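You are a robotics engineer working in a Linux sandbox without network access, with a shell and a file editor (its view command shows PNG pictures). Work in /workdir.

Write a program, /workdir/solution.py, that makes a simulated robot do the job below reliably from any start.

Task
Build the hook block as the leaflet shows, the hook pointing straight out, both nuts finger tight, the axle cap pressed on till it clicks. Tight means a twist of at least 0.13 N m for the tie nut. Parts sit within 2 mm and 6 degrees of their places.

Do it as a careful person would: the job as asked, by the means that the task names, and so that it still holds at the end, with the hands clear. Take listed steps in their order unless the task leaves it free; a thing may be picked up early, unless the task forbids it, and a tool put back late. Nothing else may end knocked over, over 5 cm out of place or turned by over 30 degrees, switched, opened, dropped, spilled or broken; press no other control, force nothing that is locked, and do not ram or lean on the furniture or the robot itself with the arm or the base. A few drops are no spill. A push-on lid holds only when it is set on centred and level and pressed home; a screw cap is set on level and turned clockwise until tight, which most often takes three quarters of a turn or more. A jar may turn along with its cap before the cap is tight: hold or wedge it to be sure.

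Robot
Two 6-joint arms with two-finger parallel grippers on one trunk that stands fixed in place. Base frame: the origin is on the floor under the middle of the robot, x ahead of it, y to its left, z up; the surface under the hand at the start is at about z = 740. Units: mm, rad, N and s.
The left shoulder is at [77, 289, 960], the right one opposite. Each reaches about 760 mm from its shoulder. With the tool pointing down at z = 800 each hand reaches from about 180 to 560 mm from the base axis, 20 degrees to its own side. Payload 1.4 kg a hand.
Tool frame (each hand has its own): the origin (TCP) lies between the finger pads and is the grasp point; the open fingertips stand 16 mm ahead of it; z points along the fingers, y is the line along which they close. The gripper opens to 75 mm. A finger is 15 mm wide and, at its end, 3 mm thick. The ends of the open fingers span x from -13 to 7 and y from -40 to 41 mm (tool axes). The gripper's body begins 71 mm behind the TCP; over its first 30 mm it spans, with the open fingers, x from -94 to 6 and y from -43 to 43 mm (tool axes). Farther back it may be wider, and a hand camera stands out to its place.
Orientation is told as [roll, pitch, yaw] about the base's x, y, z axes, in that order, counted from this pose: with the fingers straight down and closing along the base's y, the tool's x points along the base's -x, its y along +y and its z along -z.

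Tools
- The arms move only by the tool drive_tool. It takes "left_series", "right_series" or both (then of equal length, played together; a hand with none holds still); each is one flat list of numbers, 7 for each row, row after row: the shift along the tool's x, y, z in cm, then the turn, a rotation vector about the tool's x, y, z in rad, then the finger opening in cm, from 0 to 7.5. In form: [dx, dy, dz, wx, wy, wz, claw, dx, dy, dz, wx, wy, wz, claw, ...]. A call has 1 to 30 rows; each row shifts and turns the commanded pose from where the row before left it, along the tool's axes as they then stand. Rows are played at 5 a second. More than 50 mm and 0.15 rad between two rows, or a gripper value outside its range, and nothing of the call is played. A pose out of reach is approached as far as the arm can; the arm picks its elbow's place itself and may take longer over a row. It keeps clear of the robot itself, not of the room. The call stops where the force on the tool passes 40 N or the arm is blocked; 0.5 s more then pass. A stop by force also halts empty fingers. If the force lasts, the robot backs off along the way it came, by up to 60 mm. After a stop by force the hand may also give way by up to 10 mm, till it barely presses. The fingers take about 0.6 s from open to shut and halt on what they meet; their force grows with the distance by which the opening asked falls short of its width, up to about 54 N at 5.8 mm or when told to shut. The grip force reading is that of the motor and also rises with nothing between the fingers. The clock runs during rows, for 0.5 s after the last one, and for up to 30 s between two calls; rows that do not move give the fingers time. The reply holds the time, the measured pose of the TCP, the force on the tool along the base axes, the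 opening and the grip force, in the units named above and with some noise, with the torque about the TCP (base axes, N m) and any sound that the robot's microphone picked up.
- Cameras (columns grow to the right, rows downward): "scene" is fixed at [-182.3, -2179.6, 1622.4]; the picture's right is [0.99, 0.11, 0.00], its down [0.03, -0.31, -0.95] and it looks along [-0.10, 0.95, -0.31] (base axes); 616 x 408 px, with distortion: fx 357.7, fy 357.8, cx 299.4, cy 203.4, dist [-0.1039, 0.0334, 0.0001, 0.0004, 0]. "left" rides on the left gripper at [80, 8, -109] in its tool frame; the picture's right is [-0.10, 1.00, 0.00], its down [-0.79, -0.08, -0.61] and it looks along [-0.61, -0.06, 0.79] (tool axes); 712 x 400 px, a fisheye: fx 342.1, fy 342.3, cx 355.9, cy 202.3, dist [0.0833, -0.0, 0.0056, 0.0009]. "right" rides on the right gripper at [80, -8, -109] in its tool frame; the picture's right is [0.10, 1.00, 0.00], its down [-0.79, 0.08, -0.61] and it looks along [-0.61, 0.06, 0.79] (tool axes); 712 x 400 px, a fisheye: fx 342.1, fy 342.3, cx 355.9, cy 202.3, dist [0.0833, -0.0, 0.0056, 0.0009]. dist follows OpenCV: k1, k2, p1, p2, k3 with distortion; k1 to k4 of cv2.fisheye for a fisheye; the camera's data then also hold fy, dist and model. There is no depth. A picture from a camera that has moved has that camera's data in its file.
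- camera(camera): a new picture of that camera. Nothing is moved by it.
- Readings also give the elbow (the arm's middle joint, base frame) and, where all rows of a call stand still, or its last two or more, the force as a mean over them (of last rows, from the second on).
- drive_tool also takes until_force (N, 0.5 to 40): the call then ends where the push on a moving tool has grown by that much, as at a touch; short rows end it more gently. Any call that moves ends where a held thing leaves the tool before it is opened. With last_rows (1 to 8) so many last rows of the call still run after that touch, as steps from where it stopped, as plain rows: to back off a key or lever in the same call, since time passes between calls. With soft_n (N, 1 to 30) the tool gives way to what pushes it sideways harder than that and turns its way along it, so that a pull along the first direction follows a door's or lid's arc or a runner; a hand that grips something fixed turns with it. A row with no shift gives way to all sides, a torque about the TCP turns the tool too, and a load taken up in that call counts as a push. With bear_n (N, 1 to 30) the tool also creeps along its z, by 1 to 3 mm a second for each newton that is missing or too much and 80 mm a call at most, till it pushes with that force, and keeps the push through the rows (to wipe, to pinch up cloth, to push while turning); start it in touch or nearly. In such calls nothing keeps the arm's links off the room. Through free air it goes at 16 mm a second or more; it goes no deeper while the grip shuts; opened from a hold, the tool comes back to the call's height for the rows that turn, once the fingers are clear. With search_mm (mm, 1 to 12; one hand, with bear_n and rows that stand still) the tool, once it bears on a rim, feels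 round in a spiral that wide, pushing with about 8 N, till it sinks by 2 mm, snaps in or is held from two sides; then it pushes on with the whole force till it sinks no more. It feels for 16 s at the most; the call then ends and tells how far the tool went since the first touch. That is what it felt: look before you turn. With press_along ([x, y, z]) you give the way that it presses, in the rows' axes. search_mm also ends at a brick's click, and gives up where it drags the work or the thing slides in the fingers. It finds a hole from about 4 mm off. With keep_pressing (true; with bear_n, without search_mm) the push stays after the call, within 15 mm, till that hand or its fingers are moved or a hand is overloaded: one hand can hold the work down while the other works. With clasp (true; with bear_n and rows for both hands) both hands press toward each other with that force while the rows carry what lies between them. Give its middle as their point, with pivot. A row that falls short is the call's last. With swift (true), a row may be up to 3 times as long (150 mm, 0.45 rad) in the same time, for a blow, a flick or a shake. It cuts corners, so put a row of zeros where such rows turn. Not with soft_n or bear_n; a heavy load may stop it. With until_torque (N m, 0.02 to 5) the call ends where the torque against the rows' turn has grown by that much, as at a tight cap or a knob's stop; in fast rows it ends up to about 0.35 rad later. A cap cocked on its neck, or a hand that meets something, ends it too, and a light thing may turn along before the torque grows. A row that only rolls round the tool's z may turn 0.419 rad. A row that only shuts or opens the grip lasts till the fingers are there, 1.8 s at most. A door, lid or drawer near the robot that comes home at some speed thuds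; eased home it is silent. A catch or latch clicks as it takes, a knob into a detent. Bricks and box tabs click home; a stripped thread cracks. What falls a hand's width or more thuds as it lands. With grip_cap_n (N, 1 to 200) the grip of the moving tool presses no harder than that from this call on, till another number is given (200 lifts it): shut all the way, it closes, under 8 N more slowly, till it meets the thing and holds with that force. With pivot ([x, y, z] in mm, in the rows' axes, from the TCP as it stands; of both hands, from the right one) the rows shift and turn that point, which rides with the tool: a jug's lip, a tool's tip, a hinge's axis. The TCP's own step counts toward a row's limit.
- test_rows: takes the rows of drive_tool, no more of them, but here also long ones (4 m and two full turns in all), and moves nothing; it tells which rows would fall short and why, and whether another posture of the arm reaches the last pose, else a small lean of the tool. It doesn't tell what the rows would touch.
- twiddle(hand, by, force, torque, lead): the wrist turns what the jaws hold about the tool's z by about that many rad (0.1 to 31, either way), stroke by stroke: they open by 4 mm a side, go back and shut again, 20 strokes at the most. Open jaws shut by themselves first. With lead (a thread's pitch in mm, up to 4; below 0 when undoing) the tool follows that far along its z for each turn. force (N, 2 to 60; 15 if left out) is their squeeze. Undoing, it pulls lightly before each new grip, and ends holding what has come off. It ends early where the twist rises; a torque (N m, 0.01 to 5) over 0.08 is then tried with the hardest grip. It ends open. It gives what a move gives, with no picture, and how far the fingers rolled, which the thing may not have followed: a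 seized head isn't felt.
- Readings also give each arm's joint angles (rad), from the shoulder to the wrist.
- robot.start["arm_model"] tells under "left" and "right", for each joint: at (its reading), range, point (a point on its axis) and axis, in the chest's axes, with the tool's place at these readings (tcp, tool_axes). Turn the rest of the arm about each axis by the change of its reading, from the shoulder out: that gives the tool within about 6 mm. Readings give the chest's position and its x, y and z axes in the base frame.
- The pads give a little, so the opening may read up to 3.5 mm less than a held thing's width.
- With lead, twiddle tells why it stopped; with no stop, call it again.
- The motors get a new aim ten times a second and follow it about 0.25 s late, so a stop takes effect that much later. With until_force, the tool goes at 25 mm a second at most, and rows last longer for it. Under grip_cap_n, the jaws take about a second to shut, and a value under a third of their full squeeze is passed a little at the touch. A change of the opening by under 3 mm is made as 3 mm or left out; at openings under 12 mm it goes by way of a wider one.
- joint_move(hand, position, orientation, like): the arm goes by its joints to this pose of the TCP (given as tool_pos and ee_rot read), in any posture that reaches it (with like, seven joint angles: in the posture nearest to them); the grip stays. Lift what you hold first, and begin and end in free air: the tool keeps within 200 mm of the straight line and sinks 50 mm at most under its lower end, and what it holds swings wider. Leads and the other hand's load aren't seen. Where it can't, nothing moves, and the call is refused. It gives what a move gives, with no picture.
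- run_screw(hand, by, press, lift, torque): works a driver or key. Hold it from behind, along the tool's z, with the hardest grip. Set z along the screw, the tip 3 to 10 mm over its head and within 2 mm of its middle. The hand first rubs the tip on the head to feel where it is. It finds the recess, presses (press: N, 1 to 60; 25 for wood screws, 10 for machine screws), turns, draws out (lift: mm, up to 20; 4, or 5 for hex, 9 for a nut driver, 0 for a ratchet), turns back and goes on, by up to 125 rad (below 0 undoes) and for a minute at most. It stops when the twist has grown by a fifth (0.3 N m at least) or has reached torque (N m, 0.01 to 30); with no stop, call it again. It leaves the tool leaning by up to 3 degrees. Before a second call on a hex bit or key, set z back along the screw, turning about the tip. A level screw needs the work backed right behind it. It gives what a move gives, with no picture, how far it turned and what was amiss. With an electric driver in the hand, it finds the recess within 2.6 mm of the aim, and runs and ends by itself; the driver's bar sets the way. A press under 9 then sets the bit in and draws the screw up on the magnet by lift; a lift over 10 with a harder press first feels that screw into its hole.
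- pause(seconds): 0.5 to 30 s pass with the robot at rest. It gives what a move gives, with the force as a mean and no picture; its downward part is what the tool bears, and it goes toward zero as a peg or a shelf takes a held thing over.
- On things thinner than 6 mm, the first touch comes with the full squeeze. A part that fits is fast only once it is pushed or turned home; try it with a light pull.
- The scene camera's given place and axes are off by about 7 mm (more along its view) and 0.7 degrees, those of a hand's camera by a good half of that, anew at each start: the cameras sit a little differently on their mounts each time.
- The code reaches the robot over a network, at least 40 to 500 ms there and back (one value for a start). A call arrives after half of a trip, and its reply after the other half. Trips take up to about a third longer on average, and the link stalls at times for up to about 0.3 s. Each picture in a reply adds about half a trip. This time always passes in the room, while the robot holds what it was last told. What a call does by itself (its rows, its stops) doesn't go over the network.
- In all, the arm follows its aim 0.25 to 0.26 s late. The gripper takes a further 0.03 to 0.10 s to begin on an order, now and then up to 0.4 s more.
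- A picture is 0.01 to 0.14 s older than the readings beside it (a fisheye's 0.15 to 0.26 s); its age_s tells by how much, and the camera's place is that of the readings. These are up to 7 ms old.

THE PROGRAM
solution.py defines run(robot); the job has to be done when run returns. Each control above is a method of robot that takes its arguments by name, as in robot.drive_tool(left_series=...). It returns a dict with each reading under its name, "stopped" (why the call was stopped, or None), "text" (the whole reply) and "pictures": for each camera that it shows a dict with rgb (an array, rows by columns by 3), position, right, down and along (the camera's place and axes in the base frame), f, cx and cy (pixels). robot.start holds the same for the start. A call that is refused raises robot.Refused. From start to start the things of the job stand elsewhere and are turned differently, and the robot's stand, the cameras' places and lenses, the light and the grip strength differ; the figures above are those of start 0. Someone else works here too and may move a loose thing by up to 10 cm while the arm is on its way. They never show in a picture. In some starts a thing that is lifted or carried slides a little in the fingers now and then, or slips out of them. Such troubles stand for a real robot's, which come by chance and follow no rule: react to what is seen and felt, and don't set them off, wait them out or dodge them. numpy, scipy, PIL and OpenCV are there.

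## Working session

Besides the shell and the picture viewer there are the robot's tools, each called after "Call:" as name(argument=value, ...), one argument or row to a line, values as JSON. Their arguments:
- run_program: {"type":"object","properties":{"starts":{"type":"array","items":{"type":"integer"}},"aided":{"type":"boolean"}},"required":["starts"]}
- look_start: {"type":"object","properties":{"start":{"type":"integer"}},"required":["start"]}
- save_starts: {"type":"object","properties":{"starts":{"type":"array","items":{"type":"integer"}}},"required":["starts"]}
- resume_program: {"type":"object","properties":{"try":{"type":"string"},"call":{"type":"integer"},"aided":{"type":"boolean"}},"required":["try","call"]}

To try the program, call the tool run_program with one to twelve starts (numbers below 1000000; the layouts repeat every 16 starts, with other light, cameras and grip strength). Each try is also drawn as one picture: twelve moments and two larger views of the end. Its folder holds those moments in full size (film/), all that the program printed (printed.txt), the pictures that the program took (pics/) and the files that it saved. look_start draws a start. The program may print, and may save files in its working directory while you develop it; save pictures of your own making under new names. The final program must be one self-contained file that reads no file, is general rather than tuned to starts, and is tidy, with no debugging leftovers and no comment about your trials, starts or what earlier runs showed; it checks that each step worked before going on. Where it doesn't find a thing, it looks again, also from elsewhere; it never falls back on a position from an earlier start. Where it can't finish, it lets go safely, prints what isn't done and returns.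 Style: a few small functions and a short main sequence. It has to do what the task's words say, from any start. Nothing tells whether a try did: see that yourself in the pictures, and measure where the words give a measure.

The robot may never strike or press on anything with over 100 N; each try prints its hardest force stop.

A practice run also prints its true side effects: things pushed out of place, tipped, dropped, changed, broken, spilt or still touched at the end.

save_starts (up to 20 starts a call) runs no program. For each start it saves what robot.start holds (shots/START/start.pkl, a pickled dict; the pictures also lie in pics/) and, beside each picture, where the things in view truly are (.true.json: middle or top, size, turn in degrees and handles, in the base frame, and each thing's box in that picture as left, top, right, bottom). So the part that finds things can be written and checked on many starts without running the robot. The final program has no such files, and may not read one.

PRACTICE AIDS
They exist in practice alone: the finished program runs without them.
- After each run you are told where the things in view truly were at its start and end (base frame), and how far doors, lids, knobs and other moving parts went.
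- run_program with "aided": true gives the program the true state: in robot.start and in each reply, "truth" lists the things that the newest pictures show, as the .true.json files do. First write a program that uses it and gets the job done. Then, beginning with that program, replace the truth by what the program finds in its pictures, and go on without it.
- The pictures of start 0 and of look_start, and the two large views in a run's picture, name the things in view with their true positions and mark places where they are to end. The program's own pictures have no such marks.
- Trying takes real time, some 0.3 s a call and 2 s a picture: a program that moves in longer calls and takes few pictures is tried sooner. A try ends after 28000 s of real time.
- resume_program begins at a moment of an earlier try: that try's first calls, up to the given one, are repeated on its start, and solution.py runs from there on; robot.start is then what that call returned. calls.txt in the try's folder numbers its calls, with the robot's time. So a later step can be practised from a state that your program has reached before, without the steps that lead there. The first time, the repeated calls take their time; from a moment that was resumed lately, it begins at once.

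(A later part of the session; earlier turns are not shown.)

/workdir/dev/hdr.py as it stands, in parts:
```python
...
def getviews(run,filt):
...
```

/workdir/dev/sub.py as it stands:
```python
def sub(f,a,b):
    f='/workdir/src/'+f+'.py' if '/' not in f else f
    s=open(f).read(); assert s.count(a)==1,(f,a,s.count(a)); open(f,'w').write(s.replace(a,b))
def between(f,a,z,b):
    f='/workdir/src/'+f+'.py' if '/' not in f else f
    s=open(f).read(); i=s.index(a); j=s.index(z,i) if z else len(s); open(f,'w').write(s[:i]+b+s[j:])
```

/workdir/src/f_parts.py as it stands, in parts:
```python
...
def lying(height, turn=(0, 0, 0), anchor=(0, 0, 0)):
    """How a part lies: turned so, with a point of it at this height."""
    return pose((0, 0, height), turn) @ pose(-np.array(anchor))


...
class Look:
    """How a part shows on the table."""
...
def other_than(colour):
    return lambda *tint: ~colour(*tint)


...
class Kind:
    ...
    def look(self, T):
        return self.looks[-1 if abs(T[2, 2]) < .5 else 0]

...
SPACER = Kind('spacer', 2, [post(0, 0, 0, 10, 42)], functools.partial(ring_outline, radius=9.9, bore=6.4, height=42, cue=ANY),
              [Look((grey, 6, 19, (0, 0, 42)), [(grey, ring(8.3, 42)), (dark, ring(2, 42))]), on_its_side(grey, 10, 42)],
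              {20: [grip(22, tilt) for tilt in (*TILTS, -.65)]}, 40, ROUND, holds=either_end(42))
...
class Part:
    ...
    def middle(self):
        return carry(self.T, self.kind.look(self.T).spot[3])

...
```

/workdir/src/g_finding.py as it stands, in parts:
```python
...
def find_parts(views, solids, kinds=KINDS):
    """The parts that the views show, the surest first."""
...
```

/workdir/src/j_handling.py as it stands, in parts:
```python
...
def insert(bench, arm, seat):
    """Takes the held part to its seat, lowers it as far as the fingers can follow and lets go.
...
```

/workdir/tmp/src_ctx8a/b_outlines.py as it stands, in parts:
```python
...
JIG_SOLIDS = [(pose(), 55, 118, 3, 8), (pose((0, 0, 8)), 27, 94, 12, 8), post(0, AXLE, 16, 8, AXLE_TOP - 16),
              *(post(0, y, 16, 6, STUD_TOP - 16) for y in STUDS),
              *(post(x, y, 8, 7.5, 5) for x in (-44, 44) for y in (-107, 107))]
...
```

```bash
cd /workdir && cat > tmp/ed3.py <<'E'
import sys; sys.path.insert(0,'/workdir/dev')
from sub import sub,between
between('f_parts','    along = np.linspace((0, 0, 3)','@dataclasses.dataclass(eq=False)\nclass Kind','''    along = np.linspace((0, 0, 3), (0, 0, height - 3), 8)
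    around = along + (0, radius + 7, 0), along - (0, radius + 7, 0), np.array([(0, 0, -13), (0, 0, height + 13)])
    marks = [(colour, along)] * 2 + [(other_than(colour), points) for points in around]
    return Look((colour, 4, 20, (0, 0, height / 2)), marks, [lying(radius, (0, np.pi / 2, 0))], .75)


''')
sub('f_parts',"before a turn about the upright\n","before a turn about the upright\n    odds: float = 1.\n")
sub('g_finding',"""    hits, count, marks = 0, 0, kind.look(poses[0]).marks
    for colour, points in marks:""","""    hits, count, look = 0, 0, kind.look(poses[0])
    for colour, points in look.marks:""")
sub('g_finding',"return hits / (count + .05 * len(marks))","return look.odds * hits / (count + .05 * len(look.marks))")
E
python3 tmp/ed3.py; python3 dev/t_det.py "[2,4,9,10,11,13,16]" | grep -v leaf; cat > dev/t_ly.py <<'E'
exec(open('/workdir/dev/hdr.py').read())
V=list(getviews('036_start38',lambda d:d['n']>440))
for k in range(0,36,6):
    print([(p.kind.name,p.middle().round().tolist(),round(p.score,2),round(np.degrees(np.arctan2(p.T[1,2],p.T[0,2]))),round(p.T[2,2],2)) for p in find_parts(V[k:k+6],JIG_SOLIDS,[SPACER])])
print(269-365,151+79)
E
python3 dev/t_ly.py
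```

```text
2 wa: 80 78 80 bu: 61 51 sh: 73 75 sp: 69 71 F37@39,76 cr: 60 ch: 66 F42@-1,0 nu: 70 74 ca: 70 
4 wa: 79 80 79 bu: 56 55 sh: 77 78 sp: MISS[188.  82.  21.] 74 cr: 54 ch: 75 F50@-1,0 F39@87,-281 nu: 69 72 ca: 75 
9 wa: 79 79 80 bu: 52 53 sh: 77 77 sp: 71 77 F35@40,33 cr: 44 ch: 67 F49@-1,1 nu: 74 72 ca: 71 F33@83,180 
10 wa: 80 77 75 bu: 59 64 sh: 75 68 sp: 76 74 cr: 49 ch: 73 F51@-1,0 F49@71,-248 nu: 71 67 ca: 69 
11 wa: 79 77 79 bu: 58 52 sh: 70 75 sp: 74 73 cr: 67 ch: 77 F46@105,-228 F42@-2,1 nu: 63 68 ca: 73 
13 wa: 78 74 78 bu: 47 51 sh: 65 77 sp: 69 65 cr: 63 ch: 65 F46@-2,0 nu: 58 69 ca: 65 
16 wa: 79 80 72 bu: 51 58 sh: 75 67 sp: 76 76 cr: 61 ch: 69 F45@-1,1 nu: 72 69 ca: 70 
[('spacer', [-98.0, 230.0, 10.0], np.float64(0.39), 28, np.float64(0.0))]
[('spacer', [-97.0, 230.0, 10.0], np.float64(0.45), 29, np.float64(0.0))]
[('spacer', [-96.0, 229.0, 10.0], np.float64(0.38), 28, np.float64(0.0))]
[('spacer', [-95.0, 227.0, 10.0], np.float64(0.39), 28, np.float64(-0.0))]
[]
[('spacer', [-96.0, 230.0, 10.0], np.float64(0.39), 29, np.float64(0.0))]
-96 230
```

```bash
cd /workdir; ls; ls src dev; wc -l src/*.py
```

```text
__pycache__
dev
pics
runs
shots
solution.py
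src
start0
tmp
dev:
base.py
calls.py
carries.py
data.py
devlib.py
e1.py
e2.py
fingers.py
fit0.py
fit1.py
fit2.py
fit3.py
fit4.py
hdr.py
mk.sh
notight.py
shapefit.py
show.py
step.sh
sub.py
summ.sh
t.py
t_acc.py
t_acc2.py
t_batch.py
t_batch2.py
t_batch3.py
t_batch4.py
t_batch5.py
t_batch6.py
t_body.py
t_bundle.py
t_c.py
t_cal.py
t_ch.py
t_cross.py
t_det.py
t_err.py
t_guard.py
t_guard2.py
t_hook.py
t_insp.py
t_l.py
t_ly.py
t_plan.py
t_s.py
t_s2.py
t_sh.py
t_w2.py
t_watch.py
util.py
w2_opts.py
x1.py
x10.py
x11.py
x12.py
x2.py
x3.py
x4.py
x5.py
x6.py
x7.py
x8.py
x9.py

src:
a_geometry.py
b_outlines.py
c_view.py
d_arm.py
e_survey.py
f_parts.py
g_finding.py
h_plan.py
i_bench.py
j_handling.py
k_fastening.py
y_steps.py
z_main.py
   85 src/a_geometry.py
   86 src/b_outlines.py
  174 src/c_view.py
  238 src/d_arm.py
   57 src/e_survey.py
  206 src/f_parts.py
  119 src/g_finding.py
  163 src/h_plan.py
   65 src/i_bench.py
  224 src/j_handling.py
  103 src/k_fastening.py
   62 src/y_steps.py
   12 src/z_main.py
 1594 total
```

```bash
cd /workdir; cat src/a_*.py src/b_*.py src/c_*.py
```

```text
"""Builds the hook block on its jig, guided by the two hand cameras.

All places are in the jig's frame, in mm: the origin is on the table under the middle of the
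studded cheek, z is up and the hook is to point along -y. Poses are 4 x 4 matrices.
"""
import contextlib
import dataclasses
import functools
import itertools

import cv2
import numpy as np
from numpy.linalg import inv, norm
from scipy.ndimage import gaussian_filter1d
from scipy.spatial.transform import Rotation


class Trouble(Exception):
    """A step did not work."""


# ---------------------------------------------------------------- poses

def pose(shift=(0, 0, 0), turn=(0, 0, 0)):
    T = np.eye(4)
    T[:3, 3] = shift
    T[:3, :3] = turn if np.ndim(turn) == 2 else cv2.Rodrigues(np.array(turn, float))[0]
    return T


def spin(yaw):
    return pose(turn=(0, 0, yaw))


def carry(T, points):
    return np.asarray(points) @ T[:3, :3].T + T[:3, 3]


def rotvec(T):
    return Rotation.from_matrix(T[:3, :3]).as_rotvec()


def nudged(T, step):
    """T turned about its own origin by step[:3] and shifted by step[3:], in the outer axes."""
    return pose(T[:3, 3] + step[3:], pose(turn=step[:3])[:3, :3] @ T[:3, :3])


def gap(A, B):
    """The step that nudges A to B."""
    return np.r_[rotvec(B @ inv(A)), B[:3, 3] - A[:3, 3]]


def raised(T, height):
    return pose((0, 0, height)) @ T


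def unit(v):
    return v / (norm(v, axis=-1, keepdims=True) + 1e-12)


def spread(tilt, yaw, level, height):
    """The covariance of a step, from its deviations in rad and mm."""
    return np.diag(np.square([tilt, tilt, yaw, level, level, height]))


def fuse(link, doubt, step, told, before=None):
    """A Kalman update from a fit that made this step under that doubt: the state's step and its covariance."""
    before = link if before is None else before
    return link @ np.linalg.solve(doubt, step), before - link @ told @ inv(np.eye(6) + doubt @ told) @ link.T


def distance_to(solid, points):
    """Signed distance from a solid: (pose of its foot, half width, half length, corner radius, height)."""
    T, half_x, half_y, corner, height = solid
    p = carry(inv(T), points)
    x, y = abs(p[..., 0]) - half_x + corner, abs(p[..., 1]) - half_y + corner
    side = np.hypot(x.clip(0), y.clip(0)) + np.maximum(x, y).clip(None, 0) - corner
    end = abs(p[..., 2] - height / 2) - height / 2
    return np.hypot(side.clip(0), end.clip(0)) + np.maximum(side, end).clip(None, 0)


def post(x, y, z, radius, height):
    return pose((x, y, z)), radius, radius, radius, height


# ---------------------------------------------------------------- outlines
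# An outline has a row for each edge point: its place, the edge's direction (the inside lies to
# its left in a picture) and the colour step from outside to inside (zeros: any step).

ANY, DARK, LIGHT = (0, 0, 0), (-1, 0, 0), (1, 0, 0)
HOOK_HOLE, AXLE, STUDS = -69.0, 24.0, (-30.0, 78.0)
CHEEK_TOP, BLOCK_TOP, AXLE_TOP, STUD_TOP = 16.0, 66.0, 74.0, 83.0


def edge_points(places, directions, cue):
    return np.hstack([places, np.broadcast_to(directions, places.shape), np.broadcast_to(cue, places.shape)])


def line(a, b, cue=ANY, step=3):
    a, b = np.array(a, float), np.array(b, float)
    count = max(2, round(norm(b - a) / step))
    return edge_points(a + np.outer((np.arange(count) + .5) / count, b - a), unit(b - a), cue)


def circle(x, y, z, radius, cue=ANY, count=32):
    angle = np.arange(count) * 2 * np.pi / count
    c, s = np.cos(angle), np.sin(angle)
    return edge_points(np.c_[x + radius * c, y + radius * s, z + 0 * c], np.c_[-s, c, 0 * c], cue)


def rectangle(half_x, half_y, corner, z, cue, step=6):
    x, y = half_x - corner, half_y - corner
    return np.vstack([line((s * half_x, -s * y, z), (s * half_x, s * y, z), cue, step) for s in (1, -1)]
                     + [line((s * x, s * half_y, z), (-s * x, s * half_y, z), cue, step / 2) for s in (1, -1)])


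def facing(outline, eye):
    """Which points of a level outline lie on the side towards the eye."""
    return ((eye[:2] - outline[:, :2]) * outline[:, [4, 3]] * (1, -1)).sum(1) > 0


def lowered(outline, depth):
    return outline - depth * np.eye(9)[2]


def flanks(x, y, low, high, radius, eye, cue=ANY):
    """The two sides of an upright cylinder."""
    away = np.array([x, y, 0]) - eye * (1, 1, 0)
    if norm(away) < 2 * radius:
        return np.empty((0, 9))
    sine = radius / norm(away)
    right, back = np.cross(unit(away), (0, 0, radius)) * np.sqrt(1 - sine ** 2), unit(away) * radius * sine
    foot, head = (x, y, low) - back, (x, y, high) - back
    return np.vstack([line(foot + right, head + right, cue), line(head - right, foot - right, cue)])


def slab(half_x, half_y, corner, z, near_z, cue, eye):
    """The edges of a plate. Those towards the eye show a little lower than the others."""
    outline = rectangle(half_x, half_y, corner, z, cue)
    outline[facing(outline, eye), 2] = near_z
    return outline


def jig_outline(eye):
    parts = [slab(55.15, 118, 4, 6.8, 1.3, DARK, eye), slab(27.1, 94, 13, 15.5, 14.8, LIGHT, eye),
             circle(0, HOOK_HOLE, 15.4, 7.05, DARK, 16)]
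    parts += [circle(x, y, 11.9, 6.7, LIGHT, 12) for x in (-44, 44) for y in (-107, 107)]
    for y, radius, top in (STUDS[0], 5.9, STUD_TOP), (STUDS[1], 5.9, STUD_TOP), (AXLE, 7.9, AXLE_TOP):
        parts += [flanks(0, y, CHEEK_TOP + 8, top - 3, radius, eye), circle(0, y, top + .2, radius - 1.25, ANY, 16)]
    return np.vstack(parts)


JIG_SOLIDS = [(pose(), 55, 118, 3, 8), (pose((0, 0, 8)), 27, 94, 12, 8), post(0, AXLE, 16, 8, AXLE_TOP - 16),
              *(post(0, y, 16, 6, STUD_TOP - 16) for y in STUDS),
              *(post(x, y, 8, 7.5, 5) for x in (-44, 44) for y in (-107, 107))]


def finger_outline(opening):
    """Both fingers as the hand's camera sees them, in the tool's frame."""
    corners = np.array([(-35.8, .55, -24), (-23.3, .55, -4), (-7.15, .55, 16), (4.3, .55, 16), (4.3, 3.4, 16),
                        (6.5, 6.9, -14.3), (6.5, 14.2, -32), (6.5, 20, -46)]) + (0, opening / 2, 0)
    return np.vstack([line(a, b, DARK, 1.5) for side in (corners[::-1], corners * (1, -1, 1))
                      for a, b in zip(side, side[1:])])


def finger_slices():
    """Points that span one finger, from its inner face outwards, and the gripper's body behind it."""
    levels = [(16, -7.2, 3.4), (-4, -23.3, 5.7), (-14, -29.6, 6.9), (-32, -41, 14.2), (-46, -80, 21), (-56, -90, 27)]
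    return np.array([[(x, y, z) for x in (back, 6.5) for y in (0, thick)] for z, back, thick in levels])


# ---------------------------------------------------------------- pictures

CELL = 2
GROUND = np.stack([*np.mgrid[-210:340:CELL, -600:600:CELL], np.full((275, 600), 8.)], -1)


def wood_colour(picture):
    pixels = picture['rgb'][::4, ::4].reshape(-1, 3)
    red, green, blue = pixels.T
    woody = (red > 1.08 * green) & (green > 1.15 * blue) & (blue > .35 * red) & (red > 70)
    return np.median(pixels[woody], axis=0) if woody.sum() > 200 else np.array([170., 135, 90])


# Colours are tested on a picture's tint: its colour divided by that of the table's wood.

def grey(red, green, blue):
    return blue > 1.22 * red


def white(red, green, blue):
    return (blue > 1.22 * red) & (red > .8)


def dark(red, green, blue):
    return red < .55


def charcoal(red, green, blue):
    return (blue > 1.22 * red) & (red < .65)


def bronze(red, green, blue):
    return blue < .8 * red


def yellow(red, green, blue):
    return (blue < .68 * green) & (green > .8) & (red < 1.35 * green)


def scarlet(red, green, blue):
    return (red > 1.45 * green) & (blue > .8 * green)


def bare(red, green, blue):
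    return (abs(blue - red) < .2 * red) & (red > .55)


class View:
    """A hand camera's picture, with the camera's pose."""

    def __init__(self, picture, T, hue):
        self.T, self.lens = T, np.array(picture['dist'])
        self.focal = np.array([picture['f'], picture['fy']])
        self.middle = np.array([picture['cx'], picture['cy']])
        rgb = picture['rgb'].astype(np.float32)
        wood = np.float32(hue / hue[0] * wood_colour(picture)[0])
        self.rgb = rgb * (170 / wood[0])
        self.tint = cv2.GaussianBlur(rgb / wood, (0, 0), .8) + .02
        self.free = np.ones(rgb.shape[:2], np.uint8)

    def project(self, points):
        p = carry(inv(self.T), points)
        r = np.hypot(p[..., :1], p[..., 1:2]) + 1e-9
        angle = np.arctan2(r, p[..., 2:])
        return self.middle + self.focal * p[..., :2] / r * angle * np.polyval([*self.lens[::-1], 1], angle ** 2)

    def on_level(self, pixels, z):
        """Where the rays through these pixels meet the level z."""
        flat = (np.asarray(pixels, float) - self.middle) / self.focal
        angle = r = norm(flat, axis=-1, keepdims=True) + 1e-9
        for _ in range(10):
            angle = r / np.polyval([*self.lens[::-1], 1], angle ** 2)
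        rays = np.concatenate([flat / r * np.sin(angle), np.cos(angle)], -1) @ self.T[:3, :3].T
        return self.T[:3, 3] + rays * (self.T[2, 3] - z) / np.maximum(-rays[..., 2:], 1e-3)

    def hide(self, points):
        """Rules out the pixels that a convex body with these corners covers."""
        cv2.fillConvexPoly(self.free, cv2.convexHull(self.project(points).round().astype(np.int32)), 0)

    def contours(self, colour, closing=3):
        mask = cv2.morphologyEx(colour(*self.tint.transpose(2, 0, 1)) * self.free, cv2.MORPH_CLOSE,
                                np.ones((closing, closing), np.uint8))
        return cv2.findContours(mask, cv2.RETR_EXTERNAL, cv2.CHAIN_APPROX_NONE)[0]

    def ground(self):
        return self.project(GROUND)

    def spots(self, colour, least, most):
        """The pixels in the middle of the patches of a colour whose half width in mm is between these bounds."""
        mask = np.zeros_like(self.free)
        for contour in self.contours(colour, 5):
            small = np.ptp(self.on_level(contour[:, 0], 8), axis=0).max() < 2.5 * most + 20
            cv2.drawContours(mask, [cv2.convexHull(contour) if small else contour], 0, 1, -1)
        depth = CELL * cv2.distanceTransform(self.sample(mask, self.ground), cv2.DIST_L2, 5)
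        count, labels = cv2.connectedComponents(np.uint8(depth > least))
        cores = [labels == k for k in range(1, count)]
        return [self.project(GROUND[core].mean(0)) for core in cores if depth[core].max() < most]

    @staticmethod
    def sample(image, pixels):
        return cv2.remap(image, np.atleast_3d(pixels.astype(np.float32)).reshape(len(pixels), -1, 2), None,
                         cv2.INTER_LINEAR).reshape(pixels.shape[:-1] + image.shape[2:])

    def shows(self, points, solids=()):
        """Which points are in the picture, and hidden neither by the hand nor by one of the solids."""
        seen = self.sample(self.free, self.project(points)) > 0
        sight = points[:, None] + unit(self.T[:3, 3] - points)[:, None] * np.arange(0, 130, 3.)[:, None]
        for solid in solids:
            if distance_to(solid, sight[:, ::10]).min() < 20:
                distance = distance_to(solid, sight)
                seen &= (distance.min(1) > 1.5) | (abs(distance[:, 0]) < 1.5) & (distance.min(1) > -2)
        return seen

    def normals(self, T, outline):
        pixels = self.project(carry(T, outline[:, :3]))
        along = unit(self.project(carry(T, outline[:, :3] + .1 * outline[:, 3:6])) - pixels)
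        return pixels, along[:, ::-1] * (1, -1)

    def steps(self, pixels, inward, cue, reach):
        """How strong an edge there is at each half pixel along the normals."""
        offsets = np.arange(-reach - 2, reach + 2.1, .5)
        profile = self.sample(self.rgb, pixels[:, None] + offsets[:, None] * inward[:, None])
        slope = 2 * gaussian_filter1d(profile, 1.4, axis=1, order=1)
        return offsets, np.where(cue.any(1)[:, None], (slope * cue[:, None]).sum(2), norm(slope, axis=2) / 1.5)

    def edges(self, T, outline, reach):
        """The edge nearest to each point of the outline: its pixel, normal and weight."""
        pixels, inward = self.normals(T, outline)
        offsets, strength = self.steps(pixels, inward, outline[:, 6:], reach)
        left, middle, right = strength[:, 2:-4], strength[:, 3:-3], strength[:, 4:-2]
        peaks = np.where((middle >= left) & (middle > right), middle.clip(0), 0)
        best = np.arange(len(pixels)), (np.sqrt(peaks) * np.exp(-.5 * (offsets[3:-3] / reach) ** 2)).argmax(1)
        fine = (left - right)[best] / np.minimum((left - 2 * middle + right)[best], -1e-6) / 4
        found = pixels + (offsets[3:-3][best[1]] + fine.clip(-.5, .5))[:, None] * inward
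        return found, inward, ((peaks[best] - 2) / 8).clip(0, 1)

    def slide(self, T, outline, reach, doubt):
        """The pose shifted, in the likeliest way, to where in the picture the outline matches best."""
        pixels, inward = self.normals(T, outline)
        grid = np.arange(-reach, reach + .1, 1 if reach < 12 else 2)
        shifts = np.stack(np.meshgrid(grid, grid), -1).reshape(-1, 2)
        places = pixels[:, None] + shifts
        slope = (self.sample(self.rgb, places + inward[:, None]) - self.sample(self.rgb, places - inward[:, None])) / 2
        cue = outline[:, None, 6:]
        strength = np.where(cue.any(2), (slope * cue).sum(2), norm(slope, axis=2) / 1.5)
        match = np.tanh(strength.clip(0) / 15).mean(0) * (1 - .1 * (shifts ** 2).sum(1) / reach ** 2)
        middle = carry(T, outline[:, :3].mean(0))
        slope = self.project(middle + np.eye(3)) - self.project(middle)
        link = doubt[3:, 3:] @ slope
        return pose(link @ np.linalg.solve(slope.T @ link, shifts[match.argmax()])) @ T

    def fit(self, shape, guess, doubt, solids=(), search=0, start=None, reaches=(4, 3, 2, 1.5, 1.5)):
        """Fits a shape's pose. Returns it, the share of its edges that match, and what the picture tells of it."""
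        T = guess if start is None else start
        outline = shape(carry(inv(T), self.T[:3, 3]))
        outline = outline[self.shows(carry(T, outline[:, :3]), solids)]
        if len(outline) < 12:
            return guess, 0., np.zeros((6, 6))
        if search:
            return self.fit(shape, guess, doubt, solids, 0, self.slide(T, outline, search, doubt), reaches)
        trust = inv(doubt)
        for reach in reaches:
            found, inward, weight = self.edges(T, outline, reach)
            for _ in range(2):
                trials = np.array([carry(nudged(T, step), outline[:, :3]) for step in np.eye(7, 6, -1) * 1e-4])
                miss = ((self.project(trials) - found) * inward).sum(2)
                slope, miss = (miss[1:] - miss[0]) * 1e4, miss[0]
                weighted = slope * weight / (1 + (3 * miss / reach) ** 2) / reach ** 2
                told = weighted @ slope.T
                T = nudged(T, -np.linalg.solve(told + trust, weighted @ miss + trust @ gap(guess, T)))
        return T, (weight * np.exp(-miss ** 2)).sum() / (len(miss) + 4), told
```

```bash
cd /workdir; cat src/d_*.py src/e_*.py
```

```text
# ---------------------------------------------------------------- arms

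DOWN = pose(turn=np.diag([-1., 1, -1]))
JOINTS = [0, 1, 3, 4, 5, 6]
TIP = 16.0
OPEN = 75.0
TRAVEL_HEIGHT = 155.0
BEAM = pose((0, 0, 800)), 166, 440, 0, 58  # the robot's base, which overhangs the table, in its own frame


class Arm:
    """An arm and its camera. Its readings are off; a Kalman filter learns by how much from views of the jig.

    The filter's state: a step of the base (6), a step of the flange (6), the joints' offsets (6),
    their give under weight (6) and their play at the moment (6).
    """
    PLAY = .004
    DOUBT = np.diag(np.square([.008, .008, .08, 40, 40, 5] + [.006] * 3 + [1] * 3 + [.02, .03, .04, .06, .04, .06]
                              + [0, .02, .02, .02, .02, 0] + [PLAY] * 6))

    def __init__(self, robot, side):
        self.robot, self.side, self.sign = robot, side, 1 if side == 'left' else -1
        model, chest = robot.start['arm_model'][side], np.array(robot.start['chest position'])
        self.zero, self.range = np.array(model['at'])[JOINTS], np.array(model['range'])[JOINTS] + (.1, -.1)
        self.axes, self.points = unit(np.array(model['axis'])[JOINTS]), np.array(model['point'])[JOINTS] + chest
        self.flange = pose(model['tcp'] + chest, Rotation.from_matrix(np.transpose(model['tool_axes'])).as_matrix())
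        self.mount = pose((80, 8 * self.sign, -109),
                          Rotation.from_euler('xyz', [-37.7, 0, 90 + 5.6 * self.sign], degrees=True).as_matrix())
        self.base = pose((0, 0, -740))
        self.state, self.doubt = np.zeros(30), self.DOUBT
        self.hue, self.opening, self.failed, self.clicked = np.ones(3), OPEN, [], False
        self.kind, self.span, self.match = None, 0, 0.
        self.grip = self.taken = self.held = np.eye(4)
        self.take(robot.start)
        self.q_seen = self.q

    def take(self, reply):
        """Keeps the readings of a reply."""
        self.reply = reply
        turn = Rotation.from_euler('xyz', reply[self.side + '_ee_rot']).as_matrix()
        self.reading = pose(reply[self.side + '_tool_pos'], turn) @ DOWN
        self.q = np.array(reply[self.side + '_joint angles'])[JOINTS]
        self.width = reply[self.side + '_gripper_width']
        self.clicked |= any(sound in str(reply.get('heard')) for sound in ('snap', 'click'))

    def chain(self, q):
        """The tool's pose as it would be read at these joint angles, and how it moves with each joint."""
        turns = Rotation.from_rotvec(((q - self.zero)[..., None] * self.axes).reshape(-1, 3)).as_matrix()
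        links = np.tile(np.eye(4), q.shape + (1, 1))
        links[..., :3, :3] = turns.reshape(q.shape + (3, 3))
        links[..., :3, 3] = self.points - np.einsum('...jab,jb->...ja', links[..., :3, :3], self.points)
        for j in range(1, 6):
            links[..., j, :, :] = links[..., j - 1, :, :] @ links[..., j, :, :]
        T = links[..., 5, :, :] @ self.flange
        axes = np.einsum('...jab,jb->...ja', links[..., :3, :3], self.axes)
        points = np.einsum('...jab,jb->...ja', links[..., :3, :3], self.points) + links[..., :3, 3]
        return T, np.concatenate([axes, np.cross(axes, T[..., None, :3, 3] - points)], -1)

    def true_pose(self, q, state=None):
        s = self.state if state is None else state
        T, motion = self.chain(q)
        weight = T[..., None, :3, :3] @ (-40, 0, -110)
        lever = (motion[..., 3:] + np.cross(motion[..., :3], weight))[..., 2] / 400
        fading = np.exp(-norm(q - self.q_seen, axis=-1, keepdims=True))
        true = self.chain(q + s[12:18] + s[18:24] * lever + s[24:] * fading)[0]
        return nudged(self.base, s[:6]) @ true @ pose(s[9:12], s[6:9])

    def tool(self, q=None, reading=None):
        """Where the tool truly is."""
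        q, reading = (self.q, self.reading) if q is None else (q, reading)
        return self.true_pose(q) @ inv(self.chain(q)[0]) @ reading

    def solve(self, goals):
        """Joint angles for each of these tool poses, and whether they reach it."""
        goals = np.asarray(goals)
        away = carry(inv(self.base), goals[..., :3, 3]) - self.points[0]
        q = np.arctan2(away[..., 1:2], away[..., :1]) * (1, 0, 0, 0, 0, 0) + (0, .6, 1.5, 1, 1.57, 0)
        scale = np.repeat([1, 1 / 200], 3)
        for _ in range(25):
            T = self.true_pose(q)
            turns = Rotation.from_matrix((goals @ inv(T))[..., :3, :3].reshape(-1, 3, 3)).as_rotvec()
            miss = np.concatenate([turns.reshape(away.shape), (goals - T)[..., :3, 3]], -1)
            if abs(miss * scale).max() < 1e-4:
                break
            motion = self.chain(q)[1] * scale
            miss = (miss.reshape(-1, 3) @ self.base[:3, :3]).reshape(q.shape) * scale
            step = np.linalg.solve(motion @ motion.swapaxes(-1, -2) + 1e-3 * np.eye(6), motion @ miss[..., None])[..., 0]
            q = np.clip(q + step / np.maximum(1, 2 * abs(step).max(-1, keepdims=True)), *self.range.T)
        return q, norm(self.true_pose(q) - goals, axis=(-1, -2)) < .3

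    def learn(self, view, q, solids):
        """Fits the jig in a view taken at q; corrects the view and the filter. Returns how well it matched."""
        fading = np.r_[np.ones(24), np.full(6, np.exp(-norm(q - self.q_seen) - .05))]
        self.state, self.q_seen = self.state * fading, q
        self.doubt = self.doubt * np.outer(fading, fading) + np.diag((1 - fading ** 2) * self.PLAY ** 2)
        before = self.true_pose(q)
        effect = np.array([gap(np.eye(4), before @ inv(self.true_pose(q, self.state + step)))
                           for step in np.eye(30) * 1e-5]).T * 1e5
        doubt = effect @ self.doubt @ effect.T + spread(3e-4, 3e-4, .1, .1)
        search = int(np.clip(4 * np.sqrt(doubt[3, 3] + doubt[4, 4]), 8, 40))
        reaches = (12, 8, 6, 4, 3, 2, 1.5, 1.5) if search > 15 else (5, 4, 3, 2, 1.5, 1.5)
        T, match, told = view.fit(jig_outline, np.eye(4), doubt, solids, search, reaches=reaches)
        if match > .35:
            step, self.doubt = fuse(self.doubt @ effect.T, doubt, gap(np.eye(4), T), told, self.doubt)
            self.state = self.state + step
            view.T = inv(T) @ view.T
        return match

    def find_fingers(self, pictures):
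        """Learns from the fingers' outlines where the camera sits on the hand."""
        shifts = []
        for picture in pictures:
            view = View(picture, DOWN @ self.mount, self.hue)
            fits = [view.fit(lambda eye: finger_outline(OPEN), DOWN, spread(.004, .004, 6, 6), search=30,
                             start=raised(DOWN, z), reaches=(6, 4, 3, 2, 1.5)) for z in (-10, -3, 3, 10)]
            shifts.append(max(fits, key=lambda fit: fit[1])[:2])
        shifts = [gap(DOWN, T) for T, match in shifts if match > .9 * max(match for _, match in shifts)]
        self.mount = inv(nudged(DOWN, np.mean(shifts, axis=0))) @ DOWN @ self.mount

    def view(self, picture, tool, width):
        """A picture as a view, with the hand's own pixels marked."""
        view = View(picture, tool @ self.mount, self.hue)
        slices = finger_slices() + (0, width / 2, 0)
        pieces = [np.vstack(pair) * (1, side, 1) for pair in zip(slices, slices[1:]) for side in (1, -1)]
        pieces.append([(x, y, z) for x in (-90, 7) for y in (-50, 0, 50) for z in (-60, -75)])
        for piece in pieces:
            view.hide(carry(tool, piece))
        view.free = cv2.erode(view.free, np.ones((7, 7), np.uint8), borderValue=0)
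        return view

    def drive(self, goals, pace=32, rest=2, **options):
        """Drives through these poses, given as they would be read. Returns whether it stopped early."""
        rows, at = [], self.reading
        for goal in goals:
            shift, turn = (inv(at) @ goal)[:3, 3], rotvec(inv(at) @ goal)
            count = int(max(norm(shift), norm(turn) * 280) / pace) + 1
            rows += [[*(shift @ pose(turn=turn * k / count)[:3, :3] / count / 10), *(turn / count)] for k in range(count)]
            at = goal
        rows += [[0] * 6] * rest
        for first in range(0, len(rows), 30):
            series = [float(value) for row in rows[first:first + 30] for value in (*row, self.opening / 10)]
            self.take(self.robot.drive_tool(**{self.side + '_series': series}, **options))
            if self.reply['stopped'] or 'out of reach' in self.reply['text']:
                return True
        return False

    def as_read(self, T):
        return self.chain(self.solve(T)[0])[0]

    def go(self, T, within=.6):
        """Goes to a true pose. Each approach ends downwards, so the joints' friction acts as in a further descent."""
        goal = self.as_read(T)
        for share in 1, .8, .5, .5:
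            aim = nudged(self.reading, share * gap(self.reading, goal))
            if self.drive([raised(aim, 6), aim], 10):
                raise Trouble('the arm was stopped')
            if norm(gap(self.reading, goal) * (100, 100, 100, 1, 1, .5)) < within:
                break

    def shift(self, by, pace=8, **options):
        """Shifts the tool from where it was last sent."""
        return self.drive([self.as_read(pose(by) @ self.tool())], pace, **options)

    def outside(self, T):
        """A pose moved ahead as far as the fingertips need to pass the robot's base on their way up or down."""
        tips = [carry(frame, [(x, y, TIP) for x in (-7, 7) for y in (-41, 41)]) for frame in (inv(self.base) @ T, self.as_read(T))]
        return pose((max(0, BEAM[1] + 10 - np.min(tips, (0, 1))[0]), 0, 0)) @ T

    def lift(self, height):
        low = self.outside(raised(self.tool(), 30))
        self.drive(self.as_read([low, raised(low, height - 30)]), 11)

    def rise(self):
        """Lifts the hand clear of the studs."""
        self.lift(max(30, STUD_TOP + TIP + 20 - self.tool()[2, 3]))

    def stir(self, radius, depth):
        """Goes down in small circles, so that a chamfer finds its hole before the push grows."""
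        share = np.linspace(0, 1, 29)[1:]
        angle, wide = share * 8 * np.pi, radius * np.minimum(1, 7 * np.minimum(share, 1 - share))
        shifts = np.c_[wide * np.cos(angle), wide * np.sin(angle), -depth * share]
        return self.drive([pose(by) @ self.reading for by in shifts])

    def jaws(self, opening, force=None):
        self.opening = opening
        self.drive([], rest=3 if force else 2, **({'grip_cap_n': force} if force else {}))

    def press(self, force, rest=6, **options):
        """Creeps straight down till it bears on something with this force."""
        return self.drive([], rest=rest, bear_n=force, press_along=(-self.tool()[2, :3]).tolist(), **options)

    def holds(self):
        return self.kind is not None and -5 < self.width - self.span < 4

    def load(self):
        """The pose of the part in the fingers."""
        return self.tool() @ self.held

    def gauge(self, level):
        """Corrects the held part's distance from the camera, knowing that it rests on this level."""
        T = self.load()
        sight = unit(T[:3, 3] - (self.tool() @ self.mount)[:3, 3])
        shift = sight * sight[2] / (sight[2] ** 2 + .08) * np.clip(level - T[2, 3], -6, 6)
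        self.held = self.taken = inv(self.tool()) @ pose(shift) @ T

    def heading(self, place):
        """The direction from the shoulder to a place."""
        x, y = place[:2] - carry(self.base, self.points[0])[:2]
        return np.arctan2(y, x)

    def drawn_in(self, T, elbow=.85):
        """A pose drawn in towards the shoulder as far as the arm needs, and the joint angles for it."""
        outward = spin(self.heading(T[:3, 3]))[:3, 0]
        poses = [pose(-far * outward) @ T for far in range(0, 200, 10)]
        q, reached = self.solve(poses)
        first = ((q[:, 2] > elbow) & reached | (q[:, 2] > 1.6)).argmax()
        return poses[first], q[first]

    def travel(self, T):
        """Goes to a true pose by way of the travelling height."""
        T = self.outside(T)
        first, last = (self.drawn_in(raised(end, max(0, TRAVEL_HEIGHT - end[2, 3])), .3)[1] for end in (self.tool(), T))
        way = self.chain(np.linspace(first, last, int(abs(last - first).max() / .3) + 2))[0]
        way[:, 2, 3] = np.linspace(way[0, 2, 3], way[-1, 2, 3], len(way))
        if self.drive([*way, self.as_read(T)]):
            raise Trouble('the arm was stopped on its way')

    def snap(self):
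        """A picture, with the readings that belong to it."""
        return self.robot.camera(camera=self.side)['pictures'][self.side], self.q, self.reading

    def look(self):
        return self.view(self.snap()[0], self.tool(), self.width)

    def park(self):
        self.travel(self.base @ pose((220, 470 * self.sign, 960)) @ DOWN)


# ---------------------------------------------------------------- the jig and the arms' calibration

def hand_pose(x, y, z, yaw=0., tilt=0.):
    """A tool pose. With no yaw the fingers close along y; a tilt points them ahead."""
    return pose((x, y, z)) @ spin(yaw) @ pose(turn=(0, -tilt, 0)) @ DOWN


def long_axis(points):
    """The middle, heading, length and width of the level box round some points."""
    middle, sides, angle = cv2.minAreaRect(np.float32(points[:, :2]))
    return middle, np.radians(angle) - (sides[0] > sides[1]) * np.pi / 2, max(sides), min(sides)


def spot_jig(view):
    """The jig's most likely pose in a view that is not yet calibrated, and how well it matches."""
    best = np.eye(4), 0.
    for contour in view.contours(yellow, 13):
        middle, heading, length, width = long_axis(view.on_level(contour[:, 0], CHEEK_TOP))
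        for flip in (0, np.pi) if 150 < length < 230 and 30 < width < 90 else ():
            fit = view.fit(jig_outline, pose((*middle, 0)) @ spin(heading + flip), spread(.06, .06, 15, 12),
                           search=16, reaches=(10, 8, 6, 4, 3, 2, 1.5))
            best = max(best, fit[:2], key=lambda fit: fit[1])
    return best


def tour(arm, lift=0, yaw=0):
    """Takes the camera over the arm's side of the table, halting at each view point."""
    arm.opening = OPEN
    for x, y, tilt in (220, 420, 0), (230, 110, 0), (350, -20, 0), (470, 70, .3), (480, 370, .3), (360, 400, 0):
        arm.travel(arm.drawn_in(arm.base @ hand_pose(x, y * arm.sign, 950 + lift, yaw, tilt))[0])
        yield


def calibrate(arm):
    """Looks over the arm's side of the table, finds the jig and calibrates the arm on it. Returns the views."""
    shots = [arm.snap() for _ in tour(arm)]
    arm.hue = np.median([wood_colour(picture) for picture, _, _ in shots], axis=0)
    arm.find_fingers([picture for picture, _, _ in shots])
    spots = [spot_jig(arm.view(picture, arm.tool(q, reading), OPEN)) for picture, q, reading in shots]
    order = np.argsort([-match for _, match in spots])
    jig, match = spots[order[0]]
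    if match < .5:
        raise Trouble('the jig was not found')
    arm.base = inv(pose(jig[:3, 3] * (1, 1, 0)) @ spin(rotvec(jig)[2])) @ arm.base
    for picture, q, reading in (shots[k] for k in order):
        arm.learn(arm.view(picture, arm.tool(q, reading), OPEN), q, JIG_SOLIDS)
    for yaw, tilt in (-1.4, 0), (0, .35), (1.4, 0):
        stand = hand_pose(0, 0, 170, arm.heading(np.zeros(2)) + yaw, tilt) @ pose((25 + 100 * tilt, 0, 0))
        arm.travel(arm.drawn_in(stand)[0])
        shots.append(arm.snap())
        arm.learn(arm.view(shots[-1][0], arm.tool(), OPEN), arm.q, JIG_SOLIDS)
    arm.doubt = arm.DOUBT / 4
    for picture, q, reading in (shots[k] for k in (7, 6, 8, *order)):
        arm.learn(arm.view(picture, arm.tool(q, reading), OPEN), q, JIG_SOLIDS)
    return [arm.view(picture, arm.tool(q, reading), OPEN) for picture, q, reading in shots]
```

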